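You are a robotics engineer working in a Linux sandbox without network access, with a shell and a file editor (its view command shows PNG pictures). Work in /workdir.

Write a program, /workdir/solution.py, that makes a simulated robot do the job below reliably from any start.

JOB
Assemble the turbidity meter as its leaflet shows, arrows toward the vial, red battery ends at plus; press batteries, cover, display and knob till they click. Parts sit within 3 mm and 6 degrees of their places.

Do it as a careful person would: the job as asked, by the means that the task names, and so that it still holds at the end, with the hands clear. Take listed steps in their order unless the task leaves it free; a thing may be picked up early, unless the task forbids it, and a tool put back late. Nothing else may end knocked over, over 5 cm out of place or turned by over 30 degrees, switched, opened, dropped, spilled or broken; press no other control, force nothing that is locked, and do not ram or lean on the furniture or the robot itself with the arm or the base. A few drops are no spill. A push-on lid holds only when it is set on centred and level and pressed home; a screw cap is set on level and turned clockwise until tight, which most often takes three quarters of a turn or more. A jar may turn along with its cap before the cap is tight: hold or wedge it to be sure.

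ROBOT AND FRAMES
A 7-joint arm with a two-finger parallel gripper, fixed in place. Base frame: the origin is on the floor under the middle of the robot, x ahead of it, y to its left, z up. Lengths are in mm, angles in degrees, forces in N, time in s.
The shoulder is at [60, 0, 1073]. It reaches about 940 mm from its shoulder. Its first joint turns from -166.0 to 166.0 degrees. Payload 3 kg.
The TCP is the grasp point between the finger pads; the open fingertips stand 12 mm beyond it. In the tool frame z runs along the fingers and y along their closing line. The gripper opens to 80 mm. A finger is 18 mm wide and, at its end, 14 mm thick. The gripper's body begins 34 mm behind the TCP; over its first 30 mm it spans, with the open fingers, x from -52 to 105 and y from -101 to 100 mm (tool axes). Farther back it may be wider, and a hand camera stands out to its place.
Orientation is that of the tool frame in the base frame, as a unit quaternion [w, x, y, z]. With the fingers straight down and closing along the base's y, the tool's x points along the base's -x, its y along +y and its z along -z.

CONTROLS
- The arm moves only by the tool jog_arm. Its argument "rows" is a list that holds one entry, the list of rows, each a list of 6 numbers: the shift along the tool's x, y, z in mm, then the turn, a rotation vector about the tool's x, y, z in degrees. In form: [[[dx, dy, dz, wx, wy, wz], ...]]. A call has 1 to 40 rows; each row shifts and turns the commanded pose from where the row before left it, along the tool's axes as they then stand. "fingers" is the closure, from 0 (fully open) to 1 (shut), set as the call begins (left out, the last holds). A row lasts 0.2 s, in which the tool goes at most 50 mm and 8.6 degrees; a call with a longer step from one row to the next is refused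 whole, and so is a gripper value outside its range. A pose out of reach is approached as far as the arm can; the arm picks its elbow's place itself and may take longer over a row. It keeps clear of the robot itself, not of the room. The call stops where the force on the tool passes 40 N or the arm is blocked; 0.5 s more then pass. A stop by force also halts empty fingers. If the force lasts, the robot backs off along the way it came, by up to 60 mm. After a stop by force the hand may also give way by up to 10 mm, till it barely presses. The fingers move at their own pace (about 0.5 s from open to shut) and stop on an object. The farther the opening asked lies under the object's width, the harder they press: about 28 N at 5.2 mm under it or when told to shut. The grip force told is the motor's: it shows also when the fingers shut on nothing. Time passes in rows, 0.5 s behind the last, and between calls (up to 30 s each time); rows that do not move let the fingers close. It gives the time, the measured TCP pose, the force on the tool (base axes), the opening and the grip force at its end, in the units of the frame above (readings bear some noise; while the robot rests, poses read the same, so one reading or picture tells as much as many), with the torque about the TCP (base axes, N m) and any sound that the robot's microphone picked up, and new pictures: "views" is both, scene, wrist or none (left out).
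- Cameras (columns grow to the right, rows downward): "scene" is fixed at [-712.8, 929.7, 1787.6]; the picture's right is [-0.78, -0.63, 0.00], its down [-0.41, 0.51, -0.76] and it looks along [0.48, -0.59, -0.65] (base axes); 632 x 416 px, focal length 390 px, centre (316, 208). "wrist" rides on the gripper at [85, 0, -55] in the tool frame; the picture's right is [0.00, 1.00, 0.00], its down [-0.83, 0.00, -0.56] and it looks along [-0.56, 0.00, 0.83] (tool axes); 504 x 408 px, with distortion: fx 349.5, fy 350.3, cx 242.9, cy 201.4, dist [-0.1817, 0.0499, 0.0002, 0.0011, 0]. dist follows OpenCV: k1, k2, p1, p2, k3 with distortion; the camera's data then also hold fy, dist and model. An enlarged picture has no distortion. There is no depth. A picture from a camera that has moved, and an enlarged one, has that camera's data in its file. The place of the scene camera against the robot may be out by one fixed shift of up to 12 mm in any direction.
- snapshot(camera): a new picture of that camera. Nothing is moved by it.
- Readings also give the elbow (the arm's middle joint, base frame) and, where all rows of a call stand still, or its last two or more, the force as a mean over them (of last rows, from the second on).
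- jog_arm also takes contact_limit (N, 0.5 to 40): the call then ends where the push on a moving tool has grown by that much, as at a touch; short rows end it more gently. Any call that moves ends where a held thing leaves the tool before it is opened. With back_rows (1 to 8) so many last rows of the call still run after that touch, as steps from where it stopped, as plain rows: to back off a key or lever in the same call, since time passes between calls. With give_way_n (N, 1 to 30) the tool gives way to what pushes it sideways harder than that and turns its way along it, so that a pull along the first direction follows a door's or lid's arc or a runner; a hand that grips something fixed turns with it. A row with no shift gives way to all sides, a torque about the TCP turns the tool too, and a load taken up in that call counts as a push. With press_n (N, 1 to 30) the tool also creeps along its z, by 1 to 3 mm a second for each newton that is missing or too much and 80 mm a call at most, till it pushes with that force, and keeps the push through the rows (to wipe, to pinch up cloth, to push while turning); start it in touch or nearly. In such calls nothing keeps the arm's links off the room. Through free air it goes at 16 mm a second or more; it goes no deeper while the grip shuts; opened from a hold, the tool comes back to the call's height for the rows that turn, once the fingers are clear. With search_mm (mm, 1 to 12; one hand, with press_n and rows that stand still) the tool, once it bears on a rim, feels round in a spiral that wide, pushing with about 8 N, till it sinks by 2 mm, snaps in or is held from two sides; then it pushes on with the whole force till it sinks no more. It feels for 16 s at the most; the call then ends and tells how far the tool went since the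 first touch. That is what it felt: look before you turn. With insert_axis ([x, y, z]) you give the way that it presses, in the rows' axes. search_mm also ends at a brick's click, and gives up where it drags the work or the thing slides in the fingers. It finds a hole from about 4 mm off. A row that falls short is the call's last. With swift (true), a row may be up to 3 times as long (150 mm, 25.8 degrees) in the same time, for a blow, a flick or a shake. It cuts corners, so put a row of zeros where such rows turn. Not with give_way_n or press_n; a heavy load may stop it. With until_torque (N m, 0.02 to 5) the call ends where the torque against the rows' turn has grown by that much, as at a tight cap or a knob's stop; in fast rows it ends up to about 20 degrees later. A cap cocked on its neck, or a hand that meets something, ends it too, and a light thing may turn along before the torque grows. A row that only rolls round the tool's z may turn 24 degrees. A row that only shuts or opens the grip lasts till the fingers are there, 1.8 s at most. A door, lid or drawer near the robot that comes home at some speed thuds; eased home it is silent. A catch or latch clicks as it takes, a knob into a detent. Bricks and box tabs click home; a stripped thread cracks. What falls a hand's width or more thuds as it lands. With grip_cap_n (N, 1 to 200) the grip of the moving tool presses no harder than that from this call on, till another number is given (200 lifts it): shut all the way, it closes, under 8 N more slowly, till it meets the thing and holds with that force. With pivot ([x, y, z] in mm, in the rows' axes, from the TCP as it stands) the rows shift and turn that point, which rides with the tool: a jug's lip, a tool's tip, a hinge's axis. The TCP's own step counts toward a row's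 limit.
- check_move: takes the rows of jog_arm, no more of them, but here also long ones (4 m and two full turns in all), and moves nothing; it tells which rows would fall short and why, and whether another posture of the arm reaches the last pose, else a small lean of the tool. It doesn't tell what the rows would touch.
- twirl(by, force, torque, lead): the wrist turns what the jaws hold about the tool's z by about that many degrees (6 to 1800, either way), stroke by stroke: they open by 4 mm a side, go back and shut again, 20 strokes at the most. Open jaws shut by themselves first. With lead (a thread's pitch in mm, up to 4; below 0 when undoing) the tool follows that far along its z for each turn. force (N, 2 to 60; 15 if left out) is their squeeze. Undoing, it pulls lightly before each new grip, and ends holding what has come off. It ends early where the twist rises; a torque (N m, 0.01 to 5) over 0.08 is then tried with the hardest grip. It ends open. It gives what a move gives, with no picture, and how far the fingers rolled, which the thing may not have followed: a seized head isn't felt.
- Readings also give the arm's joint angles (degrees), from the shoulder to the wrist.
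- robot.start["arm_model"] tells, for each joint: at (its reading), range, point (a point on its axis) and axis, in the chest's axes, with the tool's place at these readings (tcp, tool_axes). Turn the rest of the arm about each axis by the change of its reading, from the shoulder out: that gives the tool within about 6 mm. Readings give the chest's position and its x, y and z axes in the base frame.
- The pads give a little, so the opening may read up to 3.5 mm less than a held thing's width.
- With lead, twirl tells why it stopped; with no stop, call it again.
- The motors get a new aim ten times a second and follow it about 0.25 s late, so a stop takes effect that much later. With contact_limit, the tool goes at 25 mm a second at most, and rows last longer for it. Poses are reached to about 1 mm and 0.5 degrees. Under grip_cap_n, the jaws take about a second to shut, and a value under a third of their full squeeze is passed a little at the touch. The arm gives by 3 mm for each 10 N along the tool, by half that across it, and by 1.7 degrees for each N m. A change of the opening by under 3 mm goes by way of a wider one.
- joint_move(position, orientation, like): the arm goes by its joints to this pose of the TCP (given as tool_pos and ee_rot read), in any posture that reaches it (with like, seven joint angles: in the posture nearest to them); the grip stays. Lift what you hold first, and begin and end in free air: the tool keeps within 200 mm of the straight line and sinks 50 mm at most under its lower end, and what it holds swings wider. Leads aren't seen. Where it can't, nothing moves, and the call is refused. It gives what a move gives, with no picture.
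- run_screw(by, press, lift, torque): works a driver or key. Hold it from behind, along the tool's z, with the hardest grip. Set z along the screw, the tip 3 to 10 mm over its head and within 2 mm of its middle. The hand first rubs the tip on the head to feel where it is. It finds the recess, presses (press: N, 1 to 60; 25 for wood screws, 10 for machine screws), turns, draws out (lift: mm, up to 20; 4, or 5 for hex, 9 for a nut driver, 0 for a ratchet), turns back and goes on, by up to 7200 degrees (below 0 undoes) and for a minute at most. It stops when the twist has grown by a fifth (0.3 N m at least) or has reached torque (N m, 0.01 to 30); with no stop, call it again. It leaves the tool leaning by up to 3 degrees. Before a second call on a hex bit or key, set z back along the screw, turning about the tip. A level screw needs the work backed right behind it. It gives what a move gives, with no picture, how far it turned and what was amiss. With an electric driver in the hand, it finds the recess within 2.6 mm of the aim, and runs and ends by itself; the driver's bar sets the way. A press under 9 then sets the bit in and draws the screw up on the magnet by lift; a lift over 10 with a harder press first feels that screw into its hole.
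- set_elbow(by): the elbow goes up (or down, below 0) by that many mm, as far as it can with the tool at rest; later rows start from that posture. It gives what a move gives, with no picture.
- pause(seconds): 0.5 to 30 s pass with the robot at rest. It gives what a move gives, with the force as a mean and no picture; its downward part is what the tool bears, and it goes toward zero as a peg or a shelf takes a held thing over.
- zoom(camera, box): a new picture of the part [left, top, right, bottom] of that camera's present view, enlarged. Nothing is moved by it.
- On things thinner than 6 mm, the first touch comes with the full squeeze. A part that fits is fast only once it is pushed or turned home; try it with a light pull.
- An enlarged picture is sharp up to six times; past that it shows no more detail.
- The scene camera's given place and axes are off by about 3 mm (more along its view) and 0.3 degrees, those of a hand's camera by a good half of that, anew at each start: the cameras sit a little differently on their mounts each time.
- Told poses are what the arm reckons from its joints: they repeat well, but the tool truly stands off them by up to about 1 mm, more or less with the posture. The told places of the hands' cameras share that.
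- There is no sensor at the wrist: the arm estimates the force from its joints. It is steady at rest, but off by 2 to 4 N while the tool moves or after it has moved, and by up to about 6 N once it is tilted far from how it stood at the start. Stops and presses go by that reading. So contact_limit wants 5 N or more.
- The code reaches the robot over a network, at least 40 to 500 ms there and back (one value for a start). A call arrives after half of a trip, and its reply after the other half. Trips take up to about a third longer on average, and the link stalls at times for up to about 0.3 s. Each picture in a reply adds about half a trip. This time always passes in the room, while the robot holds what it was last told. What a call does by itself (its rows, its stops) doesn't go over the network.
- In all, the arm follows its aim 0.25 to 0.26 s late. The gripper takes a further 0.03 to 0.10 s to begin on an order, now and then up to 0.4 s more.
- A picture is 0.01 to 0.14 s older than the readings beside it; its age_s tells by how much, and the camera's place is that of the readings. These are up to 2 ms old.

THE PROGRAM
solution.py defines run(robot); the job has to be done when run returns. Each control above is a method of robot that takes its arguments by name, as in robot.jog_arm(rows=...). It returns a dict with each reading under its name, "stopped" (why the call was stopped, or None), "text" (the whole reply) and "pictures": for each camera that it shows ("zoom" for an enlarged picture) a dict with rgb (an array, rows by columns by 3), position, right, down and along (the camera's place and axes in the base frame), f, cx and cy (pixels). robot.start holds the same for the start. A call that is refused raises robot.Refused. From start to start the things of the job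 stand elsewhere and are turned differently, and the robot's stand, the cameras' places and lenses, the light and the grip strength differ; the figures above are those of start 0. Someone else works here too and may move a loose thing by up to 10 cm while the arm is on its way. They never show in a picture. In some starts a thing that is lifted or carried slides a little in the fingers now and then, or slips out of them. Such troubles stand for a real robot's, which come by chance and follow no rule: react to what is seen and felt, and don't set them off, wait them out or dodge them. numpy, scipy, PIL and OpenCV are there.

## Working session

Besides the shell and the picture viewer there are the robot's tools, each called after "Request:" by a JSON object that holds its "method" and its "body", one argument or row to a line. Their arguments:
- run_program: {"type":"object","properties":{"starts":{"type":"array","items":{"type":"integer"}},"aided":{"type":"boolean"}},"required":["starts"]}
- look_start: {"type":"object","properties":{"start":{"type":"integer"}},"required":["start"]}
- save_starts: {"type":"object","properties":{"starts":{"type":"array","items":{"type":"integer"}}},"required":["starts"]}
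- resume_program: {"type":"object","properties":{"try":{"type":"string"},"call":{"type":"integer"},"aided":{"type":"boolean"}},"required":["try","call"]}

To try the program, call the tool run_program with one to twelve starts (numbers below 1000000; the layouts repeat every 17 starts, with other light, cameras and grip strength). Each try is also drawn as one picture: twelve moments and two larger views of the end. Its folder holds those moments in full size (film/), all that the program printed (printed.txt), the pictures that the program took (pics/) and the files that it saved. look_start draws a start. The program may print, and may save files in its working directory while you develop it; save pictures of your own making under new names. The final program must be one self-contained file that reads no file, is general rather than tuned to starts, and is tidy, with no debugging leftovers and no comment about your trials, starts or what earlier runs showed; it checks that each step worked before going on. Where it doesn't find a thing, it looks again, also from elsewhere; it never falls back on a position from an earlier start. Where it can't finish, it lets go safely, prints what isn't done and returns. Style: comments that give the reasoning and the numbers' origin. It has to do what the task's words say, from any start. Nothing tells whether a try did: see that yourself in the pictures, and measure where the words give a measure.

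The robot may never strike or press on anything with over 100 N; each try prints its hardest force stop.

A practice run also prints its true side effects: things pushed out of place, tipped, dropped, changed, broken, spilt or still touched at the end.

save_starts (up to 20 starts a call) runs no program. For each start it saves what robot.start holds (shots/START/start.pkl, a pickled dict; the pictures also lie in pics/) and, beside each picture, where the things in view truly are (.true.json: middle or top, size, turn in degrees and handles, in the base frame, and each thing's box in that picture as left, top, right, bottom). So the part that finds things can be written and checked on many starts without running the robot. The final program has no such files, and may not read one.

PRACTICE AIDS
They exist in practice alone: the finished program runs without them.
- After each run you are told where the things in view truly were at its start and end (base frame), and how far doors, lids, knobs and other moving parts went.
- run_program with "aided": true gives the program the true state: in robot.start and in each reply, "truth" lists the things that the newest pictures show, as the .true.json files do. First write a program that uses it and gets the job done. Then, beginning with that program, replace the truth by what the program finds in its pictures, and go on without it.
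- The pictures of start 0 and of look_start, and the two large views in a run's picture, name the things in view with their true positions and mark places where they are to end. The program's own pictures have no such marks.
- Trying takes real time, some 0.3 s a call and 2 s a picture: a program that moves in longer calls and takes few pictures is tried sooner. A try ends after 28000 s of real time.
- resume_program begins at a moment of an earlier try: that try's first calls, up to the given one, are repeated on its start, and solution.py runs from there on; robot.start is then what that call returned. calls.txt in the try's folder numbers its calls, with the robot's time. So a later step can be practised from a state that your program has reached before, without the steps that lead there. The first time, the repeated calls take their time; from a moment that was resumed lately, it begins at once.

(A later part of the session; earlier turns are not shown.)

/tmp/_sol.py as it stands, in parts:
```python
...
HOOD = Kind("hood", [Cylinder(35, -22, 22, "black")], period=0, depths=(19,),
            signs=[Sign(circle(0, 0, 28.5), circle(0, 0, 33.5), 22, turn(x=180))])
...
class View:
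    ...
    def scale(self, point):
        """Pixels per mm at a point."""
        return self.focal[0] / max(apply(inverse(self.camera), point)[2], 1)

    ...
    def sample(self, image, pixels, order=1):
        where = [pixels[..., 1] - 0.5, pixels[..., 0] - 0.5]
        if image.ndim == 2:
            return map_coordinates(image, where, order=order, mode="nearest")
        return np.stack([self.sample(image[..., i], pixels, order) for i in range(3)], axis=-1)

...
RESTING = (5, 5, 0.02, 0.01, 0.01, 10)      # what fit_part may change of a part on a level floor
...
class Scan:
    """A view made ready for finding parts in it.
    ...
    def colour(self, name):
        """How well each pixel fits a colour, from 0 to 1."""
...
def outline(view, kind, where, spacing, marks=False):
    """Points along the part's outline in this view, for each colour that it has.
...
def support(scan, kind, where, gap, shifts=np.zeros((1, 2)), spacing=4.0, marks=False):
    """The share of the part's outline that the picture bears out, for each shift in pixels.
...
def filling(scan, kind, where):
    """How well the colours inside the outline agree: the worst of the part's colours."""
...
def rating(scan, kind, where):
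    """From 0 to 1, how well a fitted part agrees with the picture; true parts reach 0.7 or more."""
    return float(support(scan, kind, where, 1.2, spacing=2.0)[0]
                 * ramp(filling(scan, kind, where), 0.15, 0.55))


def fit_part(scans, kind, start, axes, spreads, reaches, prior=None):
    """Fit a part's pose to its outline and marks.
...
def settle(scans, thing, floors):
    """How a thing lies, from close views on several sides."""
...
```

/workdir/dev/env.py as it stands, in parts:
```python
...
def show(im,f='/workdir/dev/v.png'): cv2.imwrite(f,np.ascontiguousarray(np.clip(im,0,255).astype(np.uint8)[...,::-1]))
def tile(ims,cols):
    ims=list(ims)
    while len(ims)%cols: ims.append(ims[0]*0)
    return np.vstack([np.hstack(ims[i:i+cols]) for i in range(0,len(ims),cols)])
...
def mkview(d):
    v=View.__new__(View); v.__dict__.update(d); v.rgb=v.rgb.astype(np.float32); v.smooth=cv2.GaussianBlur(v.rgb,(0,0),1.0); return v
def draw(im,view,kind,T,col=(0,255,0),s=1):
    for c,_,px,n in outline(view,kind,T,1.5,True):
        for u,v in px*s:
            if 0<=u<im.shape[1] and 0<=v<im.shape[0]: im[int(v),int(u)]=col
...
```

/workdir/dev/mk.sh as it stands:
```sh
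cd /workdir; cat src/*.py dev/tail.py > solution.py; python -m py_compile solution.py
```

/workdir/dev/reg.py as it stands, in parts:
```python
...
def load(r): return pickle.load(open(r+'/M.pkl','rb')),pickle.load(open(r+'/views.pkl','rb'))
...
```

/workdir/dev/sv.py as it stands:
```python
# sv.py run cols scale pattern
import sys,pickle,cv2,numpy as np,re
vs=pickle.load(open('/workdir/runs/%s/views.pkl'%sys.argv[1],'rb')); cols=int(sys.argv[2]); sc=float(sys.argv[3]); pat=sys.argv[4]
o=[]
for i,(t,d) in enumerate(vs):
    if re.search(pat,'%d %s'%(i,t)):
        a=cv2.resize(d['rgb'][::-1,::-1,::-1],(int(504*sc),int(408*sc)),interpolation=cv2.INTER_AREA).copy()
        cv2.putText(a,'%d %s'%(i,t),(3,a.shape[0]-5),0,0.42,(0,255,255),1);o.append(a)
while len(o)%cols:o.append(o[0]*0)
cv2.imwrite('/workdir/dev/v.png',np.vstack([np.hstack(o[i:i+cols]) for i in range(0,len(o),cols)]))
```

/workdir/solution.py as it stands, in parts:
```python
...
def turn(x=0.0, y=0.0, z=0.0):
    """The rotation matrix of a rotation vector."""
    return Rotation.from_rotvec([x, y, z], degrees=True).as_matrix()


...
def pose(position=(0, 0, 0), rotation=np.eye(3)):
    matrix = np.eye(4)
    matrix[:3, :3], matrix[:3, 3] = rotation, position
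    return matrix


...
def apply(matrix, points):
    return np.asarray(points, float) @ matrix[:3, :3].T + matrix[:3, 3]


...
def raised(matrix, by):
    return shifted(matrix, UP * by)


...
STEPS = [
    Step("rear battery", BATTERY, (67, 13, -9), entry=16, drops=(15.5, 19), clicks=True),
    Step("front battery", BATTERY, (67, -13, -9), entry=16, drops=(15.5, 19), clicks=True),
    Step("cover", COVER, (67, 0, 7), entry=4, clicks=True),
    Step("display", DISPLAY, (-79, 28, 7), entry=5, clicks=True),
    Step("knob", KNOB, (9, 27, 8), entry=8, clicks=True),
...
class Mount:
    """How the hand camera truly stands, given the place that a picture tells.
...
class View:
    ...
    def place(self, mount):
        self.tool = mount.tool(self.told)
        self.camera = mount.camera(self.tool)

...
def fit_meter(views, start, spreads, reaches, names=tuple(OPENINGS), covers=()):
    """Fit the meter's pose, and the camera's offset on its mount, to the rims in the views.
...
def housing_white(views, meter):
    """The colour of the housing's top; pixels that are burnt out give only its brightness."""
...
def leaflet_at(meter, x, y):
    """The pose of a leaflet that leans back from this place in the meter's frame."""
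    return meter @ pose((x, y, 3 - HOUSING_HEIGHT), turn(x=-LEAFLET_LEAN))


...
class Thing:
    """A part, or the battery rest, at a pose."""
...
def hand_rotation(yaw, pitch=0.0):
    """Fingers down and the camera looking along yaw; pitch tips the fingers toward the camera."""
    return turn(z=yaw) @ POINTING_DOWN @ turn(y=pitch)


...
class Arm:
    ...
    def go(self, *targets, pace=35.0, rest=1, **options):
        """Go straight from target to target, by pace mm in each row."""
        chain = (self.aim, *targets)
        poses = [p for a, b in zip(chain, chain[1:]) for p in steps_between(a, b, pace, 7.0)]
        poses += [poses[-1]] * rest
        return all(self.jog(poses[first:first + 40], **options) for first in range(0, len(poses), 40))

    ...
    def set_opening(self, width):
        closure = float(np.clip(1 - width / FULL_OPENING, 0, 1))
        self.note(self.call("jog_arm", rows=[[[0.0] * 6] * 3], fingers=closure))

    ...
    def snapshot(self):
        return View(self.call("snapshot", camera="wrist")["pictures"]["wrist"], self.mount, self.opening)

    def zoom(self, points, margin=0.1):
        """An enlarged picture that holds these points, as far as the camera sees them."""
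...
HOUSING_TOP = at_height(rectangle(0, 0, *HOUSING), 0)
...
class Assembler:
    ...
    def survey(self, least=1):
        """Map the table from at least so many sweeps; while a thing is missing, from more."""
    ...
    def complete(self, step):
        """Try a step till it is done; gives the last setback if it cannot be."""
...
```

Request:
{"method": "run_program", "body": {
  "starts": [306,307,308,309,310,311,312,313,314,315,316,317]
}}

```text
start 306: the program ran to its end; ended at 430 s after 280 calls; force stops 0; side effects: none; picture: runs/030_start306/film.png
truly, at the start (base frame, mm): lamp block middle [658.0, 380.0, 758.0], turned -95.0 degrees; sensor block middle [367.0, 663.0, 758.0], turned -179.0 degrees; sensor block middle [422.0, 552.0, 758.0], turned -129.0 degrees; lens block middle [311.0, 573.0, 758.0], turned 133.0 degrees; sealed sample vial middle [720.0, 396.0, 769.0], turned -54.0 degrees; light hood middle [710.0, 195.0, 762.0], turned 179.0 degrees; green battery middle [733.0, 330.0, 747.0], turned 97.0 degrees; green battery middle [752.0, 277.0, 747.0], turned 35.0 degrees; battery cover middle [608.0, 324.0, 747.0], turned 28.0 degrees; display module middle [428.0, 725.0, 747.0], turned -156.0 degrees; battery rest middle [685.0, 282.0, 743.0], turned -45.0 degrees
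truly, at the end (base frame, mm): lamp block middle [499.0, 569.0, 766.0], turned -45.0 degrees; sensor block middle [561.0, 506.0, 766.0], turned 135.0 degrees; sensor block middle [561.0, 559.0, 766.0], turned -135.0 degrees; lens block middle [516.0, 552.0, 766.0], turned 135.0 degrees; light hood middle [535.0, 533.0, 788.0], turned 179.0 degrees; battery cover middle [619.0, 469.0, 773.0], turned -45.0 degrees; display module middle [535.0, 592.0, 773.0], turned -45.0 degrees; zero knob middle [597.0, 529.0, 774.0], turned -77.0 degrees; leaflet middle [704.0, 604.0, 873.0], turned -46.0 degrees; battery rest middle [685.0, 282.0, 743.0], turned -45.0 degrees
The meter is assembled.

start 307: the program ran to its end; ended at 562 s after 280 calls; force stops 0; side effects: none; picture: runs/030_start307/film.png
truly, at the start (base frame, mm): lamp block middle [188.0, 491.0, 758.0], turned 68.0 degrees; sensor block middle [317.0, 585.0, 758.0], turned 159.0 degrees; sensor block middle [145.0, 517.0, 758.0], turned 12.0 degrees; lens block middle [214.0, 687.0, 758.0], turned 11.0 degrees; sealed sample vial middle [521.0, 331.0, 769.0], turned -155.0 degrees; light hood middle [644.0, 340.0, 762.0], turned 125.0 degrees; green battery middle [469.0, 197.0, 747.0], turned 118.0 degrees; green battery middle [550.0, 197.0, 747.0], turned 15.0 degrees; battery cover middle [419.0, 305.0, 747.0], turned -88.0 degrees; display module middle [291.0, 430.0, 747.0], turned -41.0 degrees; zero knob middle [321.0, 366.0, 748.0], turned -20.0 degrees; leaflet middle [518.0, 604.0, 873.0], turned -44.0 degrees; battery rest middle [508.0, 247.0, 743.0], turned -45.0 degrees
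truly, at the end (base frame, mm): lamp block middle [322.0, 534.0, 766.0], turned -45.0 degrees; sensor block middle [385.0, 523.0, 766.0], turned -135.0 degrees; sensor block middle [385.0, 471.0, 766.0], turned 135.0 degrees; lens block middle [339.0, 516.0, 766.0], turned -45.0 degrees; light hood middle [359.0, 497.0, 788.0], turned 125.0 degrees; battery cover middle [442.0, 433.0, 773.0], turned -45.0 degrees; display module middle [359.0, 556.0, 773.0], turned -45.0 degrees; zero knob middle [420.0, 494.0, 774.0], turned -20.0 degrees; leaflet middle [518.0, 604.0, 873.0], turned -44.0 degrees; battery rest middle [508.0, 247.0, 743.0], turned -45.0 degrees
The meter is assembled.

start 308: the program ran to its end; ended at 460 s after 291 calls; force stops 0; side effects: none; picture: runs/030_start308/film.png
truly, at the start (base frame, mm): lamp block middle [460.0, 451.0, 758.0], turned 43.0 degrees; sensor block middle [226.0, 763.0, 758.0], turned -24.0 degrees; sensor block middle [324.0, 468.0, 758.0], turned -171.0 degrees; lens block middle [279.0, 651.0, 758.0], turned 59.0 degrees; sealed sample vial middle [496.0, 416.0, 769.0], turned -97.0 degrees; light hood middle [612.0, 378.0, 762.0], turned -116.0 degrees; green battery middle [556.0, 265.0, 747.0], turned 51.0 degrees; green battery middle [421.0, 333.0, 747.0], turned 61.0 degrees; battery cover middle [386.0, 401.0, 747.0], turned -41.0 degrees; display module middle [250.0, 707.0, 747.0], turned 134.0 degrees; leaflet middle [526.0, 667.0, 873.0], turned -44.0 degrees; battery rest middle [502.0, 310.0, 743.0], turned -41.0 degrees
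truly, at the end (base frame, mm): lamp block middle [322.0, 604.0, 766.0], turned -45.0 degrees; sensor block middle [385.0, 542.0, 766.0], turned 135.0 degrees; sensor block middle [384.0, 594.0, 766.0], turned -134.0 degrees; lens block middle [339.0, 587.0, 766.0], turned 135.0 degrees; light hood middle [359.0, 569.0, 788.0], turned -116.0 degrees; battery cover middle [442.0, 504.0, 773.0], turned -45.0 degrees; display module middle [359.0, 627.0, 773.0], turned -44.0 degrees; zero knob middle [420.0, 564.0, 774.0], turned 51.0 degrees; leaflet middle [526.0, 667.0, 873.0], turned -44.0 degrees; battery rest middle [502.0, 310.0, 743.0], turned -41.0 degrees
The meter is assembled.

start 309: the program ran to its end; ended at 450 s after 268 calls; force stops 0; side effects: none; picture: runs/030_start309/film.png
truly, at the start (base frame, mm): lamp block middle [696.0, 328.0, 758.0], turned 37.0 degrees; sensor block middle [706.0, 137.0, 758.0], turned -125.0 degrees; sensor block middle [628.0, 280.0, 758.0], turned -16.0 degrees; lens block middle [666.0, -54.0, 758.0], turned -102.0 degrees; sealed sample vial middle [810.0, -122.0, 769.0], turned -125.0 degrees; light hood middle [648.0, 93.0, 762.0], turned -2.0 degrees; green battery middle [665.0, -281.0, 747.0], turned 0.0 degrees; green battery middle [633.0, -312.0, 747.0], turned -3.0 degrees; battery cover middle [711.0, -165.0, 747.0], turned -3.0 degrees; display module middle [646.0, 168.0, 747.0], turned -28.0 degrees; battery rest middle [684.0, -235.0, 743.0], turned -90.0 degrees
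truly, at the end (base frame, mm): lamp block middle [755.0, 100.0, 766.0], turned -90.0 degrees; sensor block middle [755.0, 11.0, 766.0], turned 90.0 degrees; sensor block middle [792.0, 47.0, 766.0], turned -180.0 degrees; lens block middle [755.0, 75.0, 766.0], turned -90.0 degrees; light hood middle [755.0, 48.0, 788.0], turned -2.0 degrees; battery cover middle [769.0, -56.0, 773.0], turned -90.0 degrees; display module middle [797.0, 90.0, 773.0], turned -90.0 degrees; zero knob middle [796.0, 2.0, 774.0], turned 107.0 degrees; leaflet middle [941.0, -4.0, 873.0], turned -90.0 degrees; battery rest middle [684.0, -235.0, 743.0], turned -90.0 degrees
The meter is assembled.

start 310: the program ran to its end; ended at 481 s after 299 calls; force stops 0; side effects: none; picture: runs/030_start310/film.png
truly, at the start (base frame, mm): lamp block middle [307.0, 546.0, 758.0], turned -80.0 degrees; sensor block middle [320.0, 600.0, 758.0], turned -142.0 degrees; sensor block middle [217.0, 725.0, 758.0], turned 145.0 degrees; lens block middle [283.0, 789.0, 758.0], turned 141.0 degrees; sealed sample vial middle [533.0, 416.0, 769.0], turned -137.0 degrees; light hood middle [419.0, 455.0, 762.0], turned -81.0 degrees; green battery middle [710.0, 327.0, 747.0], turned 48.0 degrees; green battery middle [450.0, 370.0, 747.0], turned -69.0 degrees; battery cover middle [635.0, 405.0, 747.0], turned -13.0 degrees; display module middle [293.0, 648.0, 747.0], turned 41.0 degrees; zero knob middle [347.0, 679.0, 748.0], turned 27.0 degrees
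truly, at the end (base frame, mm): lamp block middle [393.0, 605.0, 766.0], turned -45.0 degrees; sensor block middle [455.0, 594.0, 766.0], turned -135.0 degrees; sensor block middle [456.0, 542.0, 766.0], turned 135.0 degrees; lens block middle [410.0, 587.0, 766.0], turned 135.0 degrees; light hood middle [429.0, 568.0, 788.0], turned -80.0 degrees; battery cover middle [513.0, 504.0, 773.0], turned 135.0 degrees; display module middle [429.0, 627.0, 773.0], turned -45.0 degrees; zero knob middle [491.0, 564.0, 774.0], turned 27.0 degrees; leaflet middle [590.0, 675.0, 873.0], turned -45.0 degrees; battery rest middle [579.0, 318.0, 743.0], turned -45.0 degrees
The meter is assembled.

start 311: the program ran to its end; ended at 484 s after 286 calls; force stops 0; side effects: none; picture: runs/030_start311/film.png
truly, at the start (base frame, mm): lamp block middle [293.0, 720.0, 758.0], turned -138.0 degrees; sensor block middle [337.0, 629.0, 758.0], turned 120.0 degrees; sensor block middle [390.0, 473.0, 758.0], turned 114.0 degrees; lens block middle [297.0, 516.0, 758.0], turned 108.0 degrees; sealed sample vial middle [590.0, 458.0, 769.0], turned -31.0 degrees; light hood middle [667.0, 312.0, 762.0], turned 5.0 degrees; green battery middle [653.0, 403.0, 747.0], turned 67.0 degrees; green battery middle [602.0, 251.0, 747.0], turned 153.0 degrees; battery cover middle [505.0, 394.0, 747.0], turned -173.0 degrees; display module middle [312.0, 796.0, 747.0], turned 61.0 degrees; battery rest middle [579.0, 317.0, 743.0], turned -45.0 degrees
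truly, at the end (base frame, mm): lamp block middle [392.0, 604.0, 766.0], turned -45.0 degrees; sensor block middle [455.0, 542.0, 766.0], turned 136.0 degrees; sensor block middle [456.0, 594.0, 766.0], turned -135.0 degrees; lens block middle [410.0, 587.0, 766.0], turned 135.0 degrees; light hood middle [429.0, 568.0, 788.0], turned 5.0 degrees; battery cover middle [513.0, 504.0, 773.0], turned 135.0 degrees; display module middle [429.0, 627.0, 773.0], turned -45.0 degrees; zero knob middle [491.0, 564.0, 774.0], turned -40.0 degrees; leaflet middle [586.0, 672.0, 873.0], turned -45.0 degrees; battery rest middle [579.0, 317.0, 743.0], turned -45.0 degrees
The meter is assembled.

start 312: the program ran to its end; ended at 1865 s after 815 calls; force stops 0; side effects: none; picture: runs/030_start312/film.png
truly, at the start (base frame, mm): lamp block middle [694.0, 239.0, 758.0], turned -2.0 degrees; sensor block middle [624.0, 139.0, 758.0], turned -105.0 degrees; sensor block middle [748.0, 398.0, 758.0], turned 105.0 degrees; lens block middle [753.0, 262.0, 758.0], turned 39.0 degrees; sealed sample vial middle [786.0, -92.0, 769.0], turned 164.0 degrees; light hood middle [818.0, -169.0, 762.0], turned -40.0 degrees; green battery middle [707.0, -204.0, 747.0], turned -18.0 degrees; green battery middle [631.0, -204.0, 747.0], turned -177.0 degrees; battery cover middle [646.0, 7.0, 747.0], turned -95.0 degrees; display module middle [726.0, -68.0, 747.0], turned 174.0 degrees; battery rest middle [684.0, -135.0, 743.0], turned -90.0 degrees
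truly, at the end (base frame, mm): lamp block middle [755.0, 200.0, 766.0], turned -90.0 degrees; sensor block middle [792.0, 147.0, 766.0], turned 180.0 degrees; sensor block middle [756.0, 111.0, 766.0], turned 90.0 degrees; lens block middle [755.0, 175.0, 766.0], turned 90.0 degrees; sealed sample vial middle [755.0, 148.0, 774.0], turned 164.0 degrees; light hood middle [685.0, -101.0, 764.0], turned 51.0 degrees; battery cover middle [769.0, 44.0, 773.0], turned -90.0 degrees; display module middle [797.0, 190.0, 773.0], turned -90.0 degrees; zero knob middle [796.0, 102.0, 774.0], turned 21.0 degrees; battery rest middle [684.0, -135.0, 743.0], turned -90.0 degrees; leaflet middle [928.0, 183.0, 873.0], turned -90.0 degrees
display: the display has moved; looking again.
hood: the hood is not in the fingers; looking again.
hood: the hood is not where it was; looking again.
hood: the hood is not where it was; looking again.
hood: the hood is not where it was; looking again.
hood: the hood is not where it was; looking again.
hood: the hood is not where it was; looking again.
hood: the hood is not where it was; looking again.
hood: the hood is not where it was; looking again.
hood: the hood is not where it was; looking again.
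hood: the hood is not where it was; looking again.
hood: the hood is not where it was; looking again.
hood: the hood is not where it was; looking again.
Not done: hood, because the hood is not where it was.

start 313: the program ran to its end; ended at 510 s after 301 calls; force stops 0; side effects: none; picture: runs/030_start313/film.png
truly, at the start (base frame, mm): lamp block middle [342.0, 582.0, 758.0], turned 175.0 degrees; sensor block middle [247.0, 571.0, 758.0], turned 155.0 degrees; sensor block middle [253.0, 693.0, 758.0], turned -161.0 degrees; lens block middle [328.0, 486.0, 758.0], turned -124.0 degrees; sealed sample vial middle [587.0, 390.0, 769.0], turned -163.0 degrees; light hood middle [786.0, 415.0, 762.0], turned -89.0 degrees; green battery middle [629.0, 233.0, 747.0], turned 3.0 degrees; green battery middle [540.0, 271.0, 747.0], turned -157.0 degrees; battery cover middle [497.0, 370.0, 747.0], turned 64.0 degrees; display module middle [404.0, 463.0, 747.0], turned 8.0 degrees; zero knob middle [762.0, 468.0, 748.0], turned -155.0 degrees; battery rest middle [617.0, 312.0, 743.0], turned -55.0 degrees
truly, at the end (base frame, mm): lamp block middle [428.0, 569.0, 766.0], turned -45.0 degrees; sensor block middle [491.0, 559.0, 766.0], turned -135.0 degrees; sensor block middle [490.0, 507.0, 766.0], turned 135.0 degrees; lens block middle [446.0, 551.0, 766.0], turned -45.0 degrees; light hood middle [465.0, 533.0, 788.0], turned -84.0 degrees; battery cover middle [548.0, 469.0, 773.0], turned 135.0 degrees; display module middle [465.0, 592.0, 773.0], turned -45.0 degrees; zero knob middle [526.0, 529.0, 774.0], turned -136.0 degrees; leaflet middle [595.0, 665.0, 873.0], turned -46.0 degrees; battery rest middle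 [617.0, 312.0, 743.0], turned -55.0 degrees
The meter is assembled.

start 314: the program ran to its end; ended at 407 s after 268 calls; force stops 0; side effects: none; picture: runs/030_start314/film.png
truly, at the start (base frame, mm): lamp block middle [439.0, 432.0, 758.0], turned 154.0 degrees; sensor block middle [241.0, 647.0, 758.0], turned 145.0 degrees; sensor block middle [312.0, 568.0, 758.0], turned 140.0 degrees; lens block middle [252.0, 563.0, 758.0], turned -22.0 degrees; sealed sample vial middle [619.0, 453.0, 769.0], turned -20.0 degrees; light hood middle [760.0, 368.0, 762.0], turned -14.0 degrees; green battery middle [694.0, 339.0, 747.0], turned 98.0 degrees; green battery middle [547.0, 306.0, 747.0], turned -60.0 degrees; battery cover middle [494.0, 380.0, 747.0], turned 22.0 degrees; display module middle [336.0, 485.0, 747.0], turned 91.0 degrees; battery rest middle [614.0, 282.0, 743.0], turned -45.0 degrees
truly, at the end (base frame, mm): lamp block middle [428.0, 569.0, 766.0], turned -45.0 degrees; sensor block middle [490.0, 506.0, 766.0], turned 135.0 degrees; sensor block middle [490.0, 559.0, 766.0], turned -135.0 degrees; lens block middle [445.0, 551.0, 766.0], turned -45.0 degrees; light hood middle [465.0, 533.0, 788.0], turned -14.0 degrees; battery cover middle [548.0, 469.0, 773.0], turned -45.0 degrees; display module middle [465.0, 592.0, 773.0], turned -45.0 degrees; zero knob middle [526.0, 529.0, 774.0], turned 171.0 degrees; leaflet middle [622.0, 645.0, 873.0], turned -45.0 degrees; battery rest middle [614.0, 282.0, 743.0], turned -45.0 degrees
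The meter is assembled.

start 315: the program ran to its end; ended at 472 s after 268 calls; force stops 0; side effects: none; picture: runs/030_start315/film.png
truly, at the start (base frame, mm): lamp block middle [307.0, 483.0, 758.0], turned 156.0 degrees; sensor block middle [329.0, 621.0, 758.0], turned 10.0 degrees; sensor block middle [291.0, 584.0, 758.0], turned -112.0 degrees; lens block middle [262.0, 459.0, 758.0], turned -15.0 degrees; sealed sample vial middle [586.0, 316.0, 769.0], turned -35.0 degrees; light hood middle [685.0, 186.0, 762.0], turned 149.0 degrees; green battery middle [537.0, 119.0, 747.0], turned 22.0 degrees; green battery middle [565.0, 264.0, 747.0], turned 142.0 degrees; battery cover middle [723.0, 270.0, 747.0], turned 71.0 degrees; display module middle [465.0, 238.0, 747.0], turned -89.0 degrees; battery rest middle [579.0, 176.0, 743.0], turned -45.0 degrees
truly, at the end (base frame, mm): lamp block middle [392.0, 463.0, 766.0], turned -44.0 degrees; sensor block middle [455.0, 401.0, 766.0], turned 135.0 degrees; sensor block middle [456.0, 453.0, 766.0], turned -135.0 degrees; lens block middle [411.0, 446.0, 766.0], turned -45.0 degrees; light hood middle [429.0, 427.0, 788.0], turned 148.0 degrees; battery cover middle [513.0, 363.0, 773.0], turned 135.0 degrees; display module middle [429.0, 486.0, 773.0], turned -45.0 degrees; zero knob middle [491.0, 423.0, 774.0], turned 98.0 degrees; leaflet middle [590.0, 534.0, 873.0], turned -45.0 degrees; battery rest middle [579.0, 176.0, 743.0], turned -45.0 degrees
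The meter is assembled.

start 316: the program ran to its end; ended at 580 s after 299 calls; force stops 0; side effects: none; picture: runs/030_start316/film.png
truly, at the start (base frame, mm): lamp block middle [338.0, 538.0, 758.0], turned 66.0 degrees; sensor block middle [358.0, 371.0, 758.0], turned -132.0 degrees; sensor block middle [437.0, 494.0, 758.0], turned -56.0 degrees; lens block middle [373.0, 688.0, 758.0], turned 165.0 degrees; sealed sample vial middle [697.0, 292.0, 769.0], turned -51.0 degrees; light hood middle [444.0, 309.0, 762.0], turned -168.0 degrees; green battery middle [666.0, 93.0, 747.0], turned -1.0 degrees; green battery middle [749.0, 274.0, 747.0], turned 42.0 degrees; battery cover middle [572.0, 228.0, 747.0], turned -157.0 degrees; display module middle [355.0, 484.0, 747.0], turned 21.0 degrees; battery rest middle [650.0, 176.0, 743.0], turned -45.0 degrees
truly, at the end (base frame, mm): lamp block middle [463.0, 463.0, 766.0], turned -45.0 degrees; sensor block middle [526.0, 452.0, 766.0], turned -135.0 degrees; sensor block middle [526.0, 401.0, 766.0], turned 135.0 degrees; lens block middle [481.0, 446.0, 766.0], turned 135.0 degrees; light hood middle [501.0, 426.0, 788.0], turned -165.0 degrees; battery cover middle [583.0, 363.0, 773.0], turned 135.0 degrees; display module middle [500.0, 486.0, 773.0], turned -45.0 degrees; zero knob middle [561.0, 423.0, 774.0], turned -54.0 degrees; leaflet middle [661.0, 534.0, 873.0], turned -45.0 degrees; battery rest middle [650.0, 176.0, 743.0], turned -45.0 degrees
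rear battery: the battery is not where it was; looking again.
The meter is assembled.

start 317: the program ran to its end; ended at 500 s after 294 calls; force stops 0; side effects: none; picture: runs/030_start317/film.png
truly, at the start (base frame, mm): lamp block middle [372.0, 656.0, 758.0], turned -126.0 degrees; sensor block middle [439.0, 405.0, 758.0], turned -41.0 degrees; sensor block middle [373.0, 580.0, 758.0], turned 140.0 degrees; lens block middle [358.0, 772.0, 758.0], turned -60.0 degrees; sealed sample vial middle [608.0, 409.0, 769.0], turned 91.0 degrees; light hood middle [365.0, 436.0, 762.0], turned -44.0 degrees; green battery middle [557.0, 237.0, 747.0], turned 168.0 degrees; green battery middle [697.0, 274.0, 747.0], turned 33.0 degrees; battery cover middle [540.0, 364.0, 747.0], turned 117.0 degrees; display module middle [325.0, 625.0, 747.0], turned 9.0 degrees; battery rest middle [614.0, 283.0, 743.0], turned -56.0 degrees
truly, at the end (base frame, mm): lamp block middle [427.0, 569.0, 766.0], turned -44.0 degrees; sensor block middle [490.0, 559.0, 766.0], turned -136.0 degrees; sensor block middle [491.0, 506.0, 766.0], turned 135.0 degrees; lens block middle [445.0, 552.0, 766.0], turned -44.0 degrees; light hood middle [465.0, 532.0, 788.0], turned -44.0 degrees; battery cover middle [548.0, 469.0, 773.0], turned 135.0 degrees; display module middle [464.0, 592.0, 773.0], turned -45.0 degrees; zero knob middle [526.0, 529.0, 774.0], turned 33.0 degrees; leaflet middle [610.0, 626.0, 873.0], turned -47.0 degrees; battery rest middle [614.0, 283.0, 743.0], turned -56.0 degrees
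The meter is assembled.
```

View /workdir/runs/030_start312/film.png

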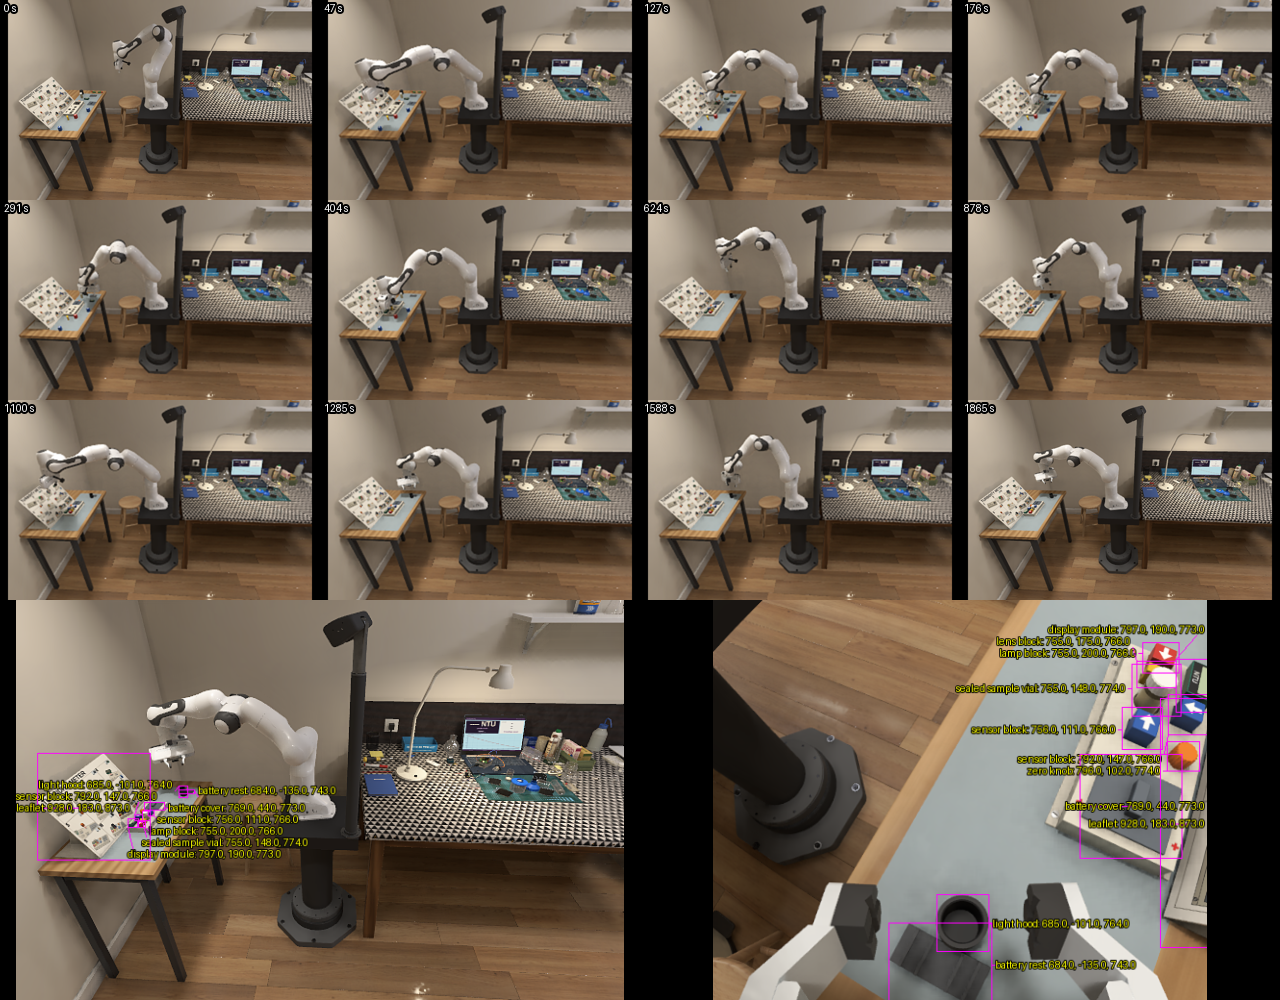

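```bash
cd /workdir/runs/030_start312; ls pics | wc -l; ls pics | tail -30 | tr '\n' ' '; awk '{print $1,$2,$4}' calls.txt | sed -n '300,400p' | tr '\n' ';'; cat pics/$(ls pics | grep json | tail -1)
```

```text
496
827_zoom.json 827_zoom.png 832_zoom.json 832_zoom.png 835_zoom.json 835_zoom.png 838_zoom.json 838_zoom.png 841_zoom.json 841_zoom.png 844_zoom.json 844_zoom.png 847_zoom.json 847_zoom.png 851_zoom.json 851_zoom.png 854_zoom.json 854_zoom.png 857_zoom.json 857_zoom.png 860_zoom.json 860_zoom.png 863_zoom.json 863_zoom.png 866_zoom.json 866_zoom.png 869_zoom.json 869_zoom.png 875_zoom.json 875_zoom.png 300 564.5 zoom;301 566.1 jog_arm;302 568.6 jog_arm;303 570.2 jog_arm;304 572.4 jog_arm;305 572.7 zoom;306 574.4 set_elbow;307 574.8 check_move;308 576.4 jog_arm;309 580.6 jog_arm;310 581.0 zoom;311 583.8 jog_arm;312 584.1 zoom;313 586.4 jog_arm;314 588.0 jog_arm;315 588.3 zoom;316 593.2 jog_arm;317 594.4 jog_arm;318 596.3 jog_arm;319 596.5 check_move;320 600.5 jog_arm;321 600.8 zoom;322 601.3 check_move;323 603.7 jog_arm;324 604.0 zoom;325 604.5 check_move;326 606.9 jog_arm;327 607.2 zoom;328 607.6 check_move;329 610.1 jog_arm;330 610.4 zoom;331 610.9 check_move;332 613.4 jog_arm;333 613.6 zoom;334 624.2 check_move;335 628.5 jog_arm;336 628.8 zoom;337 629.2 check_move;338 633.1 jog_arm;339 633.5 zoom;340 633.9 check_move;341 637.8 jog_arm;342 638.1 zoom;343 638.6 check_move;344 642.4 jog_arm;345 642.7 zoom;346 650.2 set_elbow;347 671.1 check_move;348 672.8 jog_arm;349 681.7 jog_arm;350 683.6 jog_arm;351 683.9 zoom;352 685.7 jog_arm;353 687.4 jog_arm;354 687.7 check_move;355 692.9 jog_arm;356 693.2 zoom;357 693.7 check_move;358 696.4 jog_arm;359 696.7 zoom;360 697.1 check_move;361 699.8 jog_arm;362 700.0 zoom;363 700.6 check_move;364 703.1 jog_arm;365 703.4 zoom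;366 703.9 check_move;367 706.6 jog_arm;368 707.0 zoom;369 708.6 check_move;370 711.0 jog_arm;371 711.3 zoom;372 711.8 check_move;373 714.3 jog_arm;374 714.6 zoom;375 715.1 check_move;376 717.9 jog_arm;377 718.2 zoom;378 718.7 check_move;379 721.3 jog_arm;380 721.6 zoom;381 740.2 check_move;382 744.4 jog_arm;383 744.7 zoom;384 745.1 check_move;385 749.0 jog_arm;386 749.4 zoom;387 749.9 check_move;388 753.7 jog_arm;389 754.0 zoom;390 754.5 check_move;391 758.3 jog_arm;392 758.6 zoom;393 789.1 check_move;394 790.9 jog_arm;395 800.0 jog_arm;396 801.9 jog_arm;397 802.3 zoom;398 804.0 jog_arm;399 805.6 jog_arm;400 806.0 check_move;{"position": [687.4, -95.1, 928.2], "right": [0.8856, 0.462, -0.0494], "down": [0.4172, -0.8375, -0.3528], "along": [-0.2044, 0.2918, -0.9344], "f": 730.2, "cx": 232.4, "cy": -61.8, "age_s": 0.09}
```

```bash
cd /workdir; cat > dev/res.py <<'E'
def _work(s):
    arm=s.arm; s.meter=pose([*MXY,766],turn(z=MYAW))
    arm.go(raised(arm.aim,100)); arm.set_opening(80); arm.go(pose(apply(s.meter,[0,-80,200]),hand_rotation(s.ahead)))
    tools,views=[],[]
    for yaw,pitch,y in ((0,20,-30),(-80,0,0),(0,0,0),(80,0,0),(170,0,0),(0,-20,-80)):
        arm.go(pose(apply(s.meter,[0,y,130]),hand_rotation(s.ahead+yaw,pitch)),rest=2); tools.append(arm.tool); views.append(arm.zoom(apply(s.meter,HOUSING_TOP),0.02))
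    arm.mount=Mount(tools,[v.told for v in views])
    for v in views: v.place(arm.mount)
    s.meter,arm.mount.offset,miss,count=fit_meter(views,s.meter,(3,3,1,1,4,0.4),(3,1.5,1,0.8),['vial'])
    print(s.meter[:3,3],miss,count)
    for v in views: v.place(arm.mount)
    s.white=housing_white(views,s.meter); s.leaflet=leaflet_at(s.meter,0,48)
    for st in STEPS[:NDONE]: s.fitted[st]=Thing(st.kind,s.meter@st.place)
    s.fallen={STEPS[NDONE].kind}
    s.survey()
    return s.complete(STEPS[NDONE])
Assembler.work=_work
_run2=run
def run(robot):
    robot.start=dict(robot.pause(seconds=0.5),pictures=robot.snapshot(camera='wrist')['pictures'])
    _run2(robot)
E
sh dev/mk.sh; (echo "MXY=(769,111); MYAW=-90; NDONE=10; TRIES=2"; cat dev/res.py) >> solution.py
```

```text
(no output)
```

Request:
{"method": "resume_program", "body": {
  "try": "030_start312",
  "call": 318,
  "aided": true
}}

```text
start 312: the program ran to its end; ended at 824 s after 87 calls; force stops 0; side effects: none; picture: runs/031_start312/film.png
truly, at the start (base frame, mm): lamp block middle [694.0, 239.0, 758.0], turned -2.0 degrees; sensor block middle [624.0, 139.0, 758.0], turned -105.0 degrees; sensor block middle [748.0, 398.0, 758.0], turned 105.0 degrees; lens block middle [753.0, 262.0, 758.0], turned 39.0 degrees; sealed sample vial middle [786.0, -92.0, 769.0], turned 164.0 degrees; light hood middle [818.0, -169.0, 762.0], turned -40.0 degrees; green battery middle [707.0, -204.0, 747.0], turned -18.0 degrees; green battery middle [631.0, -204.0, 747.0], turned -177.0 degrees; battery cover middle [646.0, 7.0, 747.0], turned -95.0 degrees; display module middle [726.0, -68.0, 747.0], turned 174.0 degrees; battery rest middle [684.0, -135.0, 743.0], turned -90.0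 degrees
truly, at the end (base frame, mm): lamp block middle [755.0, 200.0, 766.0], turned -90.0 degrees; sensor block middle [792.0, 147.0, 766.0], turned 180.0 degrees; sensor block middle [756.0, 111.0, 766.0], turned 90.0 degrees; lens block middle [755.0, 175.0, 766.0], turned 90.0 degrees; sealed sample vial middle [755.0, 148.0, 774.0], turned 164.0 degrees; light hood middle [685.0, -101.0, 764.0], turned 51.0 degrees; battery cover middle [769.0, 44.0, 773.0], turned -90.0 degrees; display module middle [797.0, 190.0, 773.0], turned -90.0 degrees; zero knob middle [796.0, 102.0, 774.0], turned 21.0 degrees; battery rest middle [684.0, -135.0, 743.0], turned -90.0 degrees; leaflet middle [928.0, 183.0, 873.0], turned -90.0 degrees
[770.33 110.09 766.65] 0.11015956901540641 686
hood: the hood is not where it was; looking again.
hood: the hood is not where it was; looking again.
Not done: hood, because the hood is not where it was.
```

```bash
cd /workdir; grep -v "^   [0-9]" runs/031_start312/log.txt | cut -c1-200; cd dev; python sv.py 031_start312 4 0.6 'inspect|hover'; python - <<'E'
import pickle
V=pickle.load(open('../runs/031_start312/views.pkl','rb'))
print([t for t in V[-1][1]['truth']])
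print([(i,t) for i,(t,d) in enumerate(V)])
E
```

```text
 inspect hood #14 [211, -85, -2] z axis [ 0.   -0.13 -0.99] err [ 1.68 -0.73  0.88] yaw 0 tilt 173 
survey 2 [('batt', 247, -86, -23), ('hood', 211, -85, -2)] leaflet [-73.34  64.74 -22.99]
===== hood
 ASIDE hood
 plan hood [211, -85, -2] w 35 o 47 cost 5.5+51.2 yaw -60->180 lean 55->29 drop 0 [ 140. -110.   -8.] up 0.0
!! SETBACK in measure_loose the hood is not where it was
 inspect hood #24 [211, -84, -2] z axis [ 0.   -0.12 -0.99] err [ 1.77 -0.68  0.45] yaw 0 tilt 173 
survey 2 [('batt', 247, -86, -23), ('hood', 211, -84, -2)] leaflet [-73.45  64.5  -22.99]
===== hood
 ASIDE hood
 plan hood [211, -84, -2] w 35 o 47 cost 5.5+51.2 yaw -70->180 lean 55->28 drop 0 [ 140. -110.   -8.] up 0.0
!! SETBACK in measure_loose the hood is not where it was
[{'name': 'lamp block', 'centre': [755.0, 200.0, 766.0], 'size': [22.0, 22.0, 36.0], 'yaw': -90.0, 'tilt': 0, 'foot_top_z': [748.0, 784.0]}, {'name': 'sensor block', 'centre': [792.0, 147.0, 766.0], 'size': [22.0, 22.0, 36.0], 'yaw': 180.0, 'tilt': 0, 'foot_top_z': [748.0, 784.0]}, {'name': 'sensor block', 'centre': [756.0, 111.0, 766.0], 'size': [22.0, 22.0, 36.0], 'yaw': 90.0, 'tilt': 0, 'foot_top_z': [748.0, 784.0]}, {'name': 'lens block', 'centre': [755.0, 175.0, 766.0], 'size': [12.0, 26.0, 36.0], 'yaw': 90.0, 'tilt': 0, 'foot_top_z': [748.0, 784.0]}, {'name': 'sealed sample vial', 'centre': [755.0, 148.0, 774.0], 'size': [25.0, 25.0, 58.0], 'yaw': 164.0, 'tilt': 0, 'foot_top_z': [745.0, 803.0]}, {'name': 'light hood', 'centre': [685.0, -101.0, 764.0], 'size': [35.0, 35.0, 44.0], 'yaw': 51.0, 'tilt': 173, 'foot_top_z': [739.0, 789.0]}, {'name': 'green battery', 'centre': [782.0, 44.0, 757.0], 'size': [50.0, 14.0, 15.0], 'yaw': -90.0, 'tilt': 20, 'foot_top_z': [747.0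, 766.0]}, {'name': 'battery cover', 'centre': [769.0, 44.0, 773.0], 'size': [62.0, 72.0, 14.0], 'yaw': -90.0, 'tilt': 0, 'foot_top_z': [766.0, 780.0]}, {'name': 'display module', 'centre': [797.0, 190.0, 773.0], 'size': [44.0, 26.0, 14.0], 'yaw': -90.0, 'tilt': 0, 'foot_top_z': [766.0, 780.0]}, {'name': 'zero knob', 'centre': [796.0, 102.0, 774.0], 'size': [20.0, 20.0, 16.0], 'yaw': 21.0, 'tilt': 0, 'foot_top_z': [766.0, 782.0]}, {'name': 'battery rest', 'centre': [684.0, -135.0, 743.0], 'size': [32.0, 72.0, 6.0], 'yaw': -90.0, 'tilt': 0, 'foot_top_z': [740.0, 746.0]}, {'name': 'leaflet', 'centre': [928.0, 183.0, 873.0], 'size': [420.0, 193.0, 265.0], 'yaw': -90.0, 'tilt': 0, 'foot_top_z': [740.0, 1005.0]}]
[(0, ''), (1, ''), (2, ''), (3, ''), (4, ''), (5, ''), (6, 'survey'), (7, 'survey'), (8, 'survey'), (9, 'survey'), (10, 'survey'), (11, 'inspect hood'), (12, 'inspect hood'), (13, 'inspect hood'), (14, 'inspect hood'), (15, 'hover hood'), (16, 'survey'), (17, 'survey'), (18, 'survey'), (19, 'survey'), (20, 'survey'), (21, 'inspect hood'), (22, 'inspect hood'), (23, 'inspect hood'), (24, 'inspect hood'), (25, 'hover hood')]
```

View /workdir/dev/v.png

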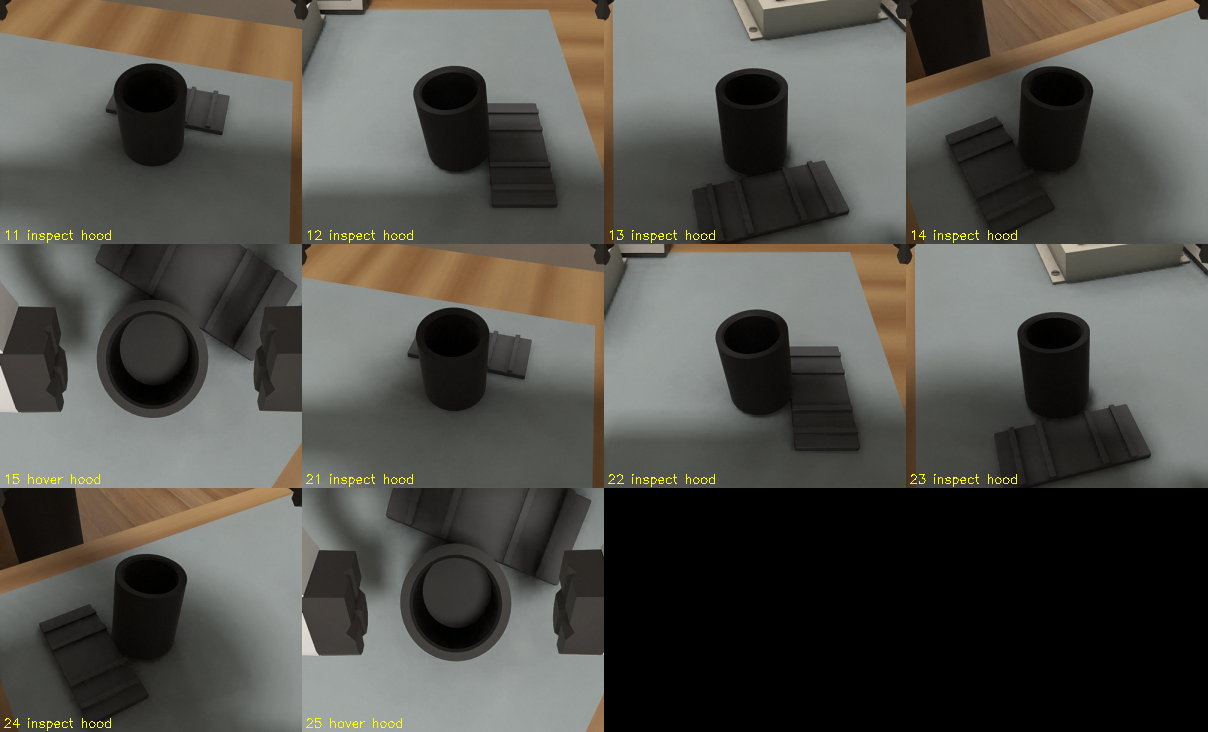

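```bash
cd /workdir/dev; export OMP_NUM_THREADS=1; cat > t3.py <<'E'
from env import *
R='../runs/031_start312/'
V=pickle.load(open(R+'views.pkl','rb')); M,white,leaf=pickle.load(open(R+'M.pkl','rb'))
print(white)
th=Thing(HOOD,pose(apply(M,[211,-85,-2]),turn(x=180)))
scans=[Scan(mkview(V[i][1]),white) for i in (11,12,13,14)]
w0=settle(scans,th,[M[2,3]-26]); print(w0, [round(rating(s,HOOD,w0),2) for s in scans])
ims=[]
for i in (15,25):
    sc=Scan(mkview(V[i][1]),white); w=fit_part([sc],HOOD,w0,np.eye(3),RESTING,(7,4,2,1))
    print(i,w[:3,3]-w0[:3,3],support(sc,HOOD,w,1.2,spacing=2.0),filling(sc,HOOD,w),support(sc,HOOD,w0,2.5))
    for c,_,px,n in outline(sc.view,HOOD,w0,8):
        g=1.2*sc.view.scale(w[:3,3]); print(sc.view.sample(sc.hsv,px-g*n).round(2).T, sc.view.sample(sc.hsv,px+g*n).round(2)[:,2])
    im=sc.view.rgb.copy(); draw(im,sc.view,HOOD,w0); draw(im,sc.view,HOOD,w,(255,0,0)); ims+=[im,np.dstack([sc.colour('black')*255]*3)]
show(tile(ims,2))
E
python t3.py
```

```text
[157.75 144.7  124.43]
[[   1.     -0.      0.    686.68]
 [   0.     -0.99   -0.13 -101.73]
 [   0.      0.13   -0.99  764.88]
 [   0.      0.      0.      1.  ]] [0.98, 1.0, 1.0, 1.0]
15 [2.67 1.42 0.  ] [0.35] 0.6372923 [0.37]
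[[220.39 226.52 219.62 220.37 221.04 221.83 222.96 220.49 222.53 226.41 223.06 220.31 222.91 218.28 216.85 218.43]
 [  0.14   0.12   0.13   0.13   0.14   0.15   0.15   0.14   0.15   0.14   0.16   0.15   0.16   0.17   0.17   0.16]
 [  0.41   0.33   0.31   0.37   0.47   0.52   0.48   0.38   0.37   0.37   0.36   0.35   0.36   0.38   0.42   0.44]] [0.81 0.46 0.13 0.26 0.46 0.32 0.86 0.81 0.82 0.8  0.81 0.8  0.81 0.82 0.84 0.77]
25 [-0.6 -0.9  0. ] [0.34] 0.6653044 [0.45]
[[217.25 220.1  223.44 224.99 223.76 225.29 219.85 220.7  224.92 228.09 223.31 220.18 221.04 214.97 216.04 214.43]
 [  0.17   0.15   0.13   0.13   0.13   0.14   0.14   0.14   0.14   0.14   0.15   0.14   0.16   0.2    0.2    0.2 ]
 [  0.47   0.43   0.37   0.34   0.41   0.48   0.54   0.44   0.38   0.37   0.36   0.36   0.37   0.47   0.58   0.55]] [0.83 0.83 0.41 0.15 0.27 0.46 0.68 0.73 0.81 0.8  0.8  0.81 0.8  0.8  0.82 0.83]
```

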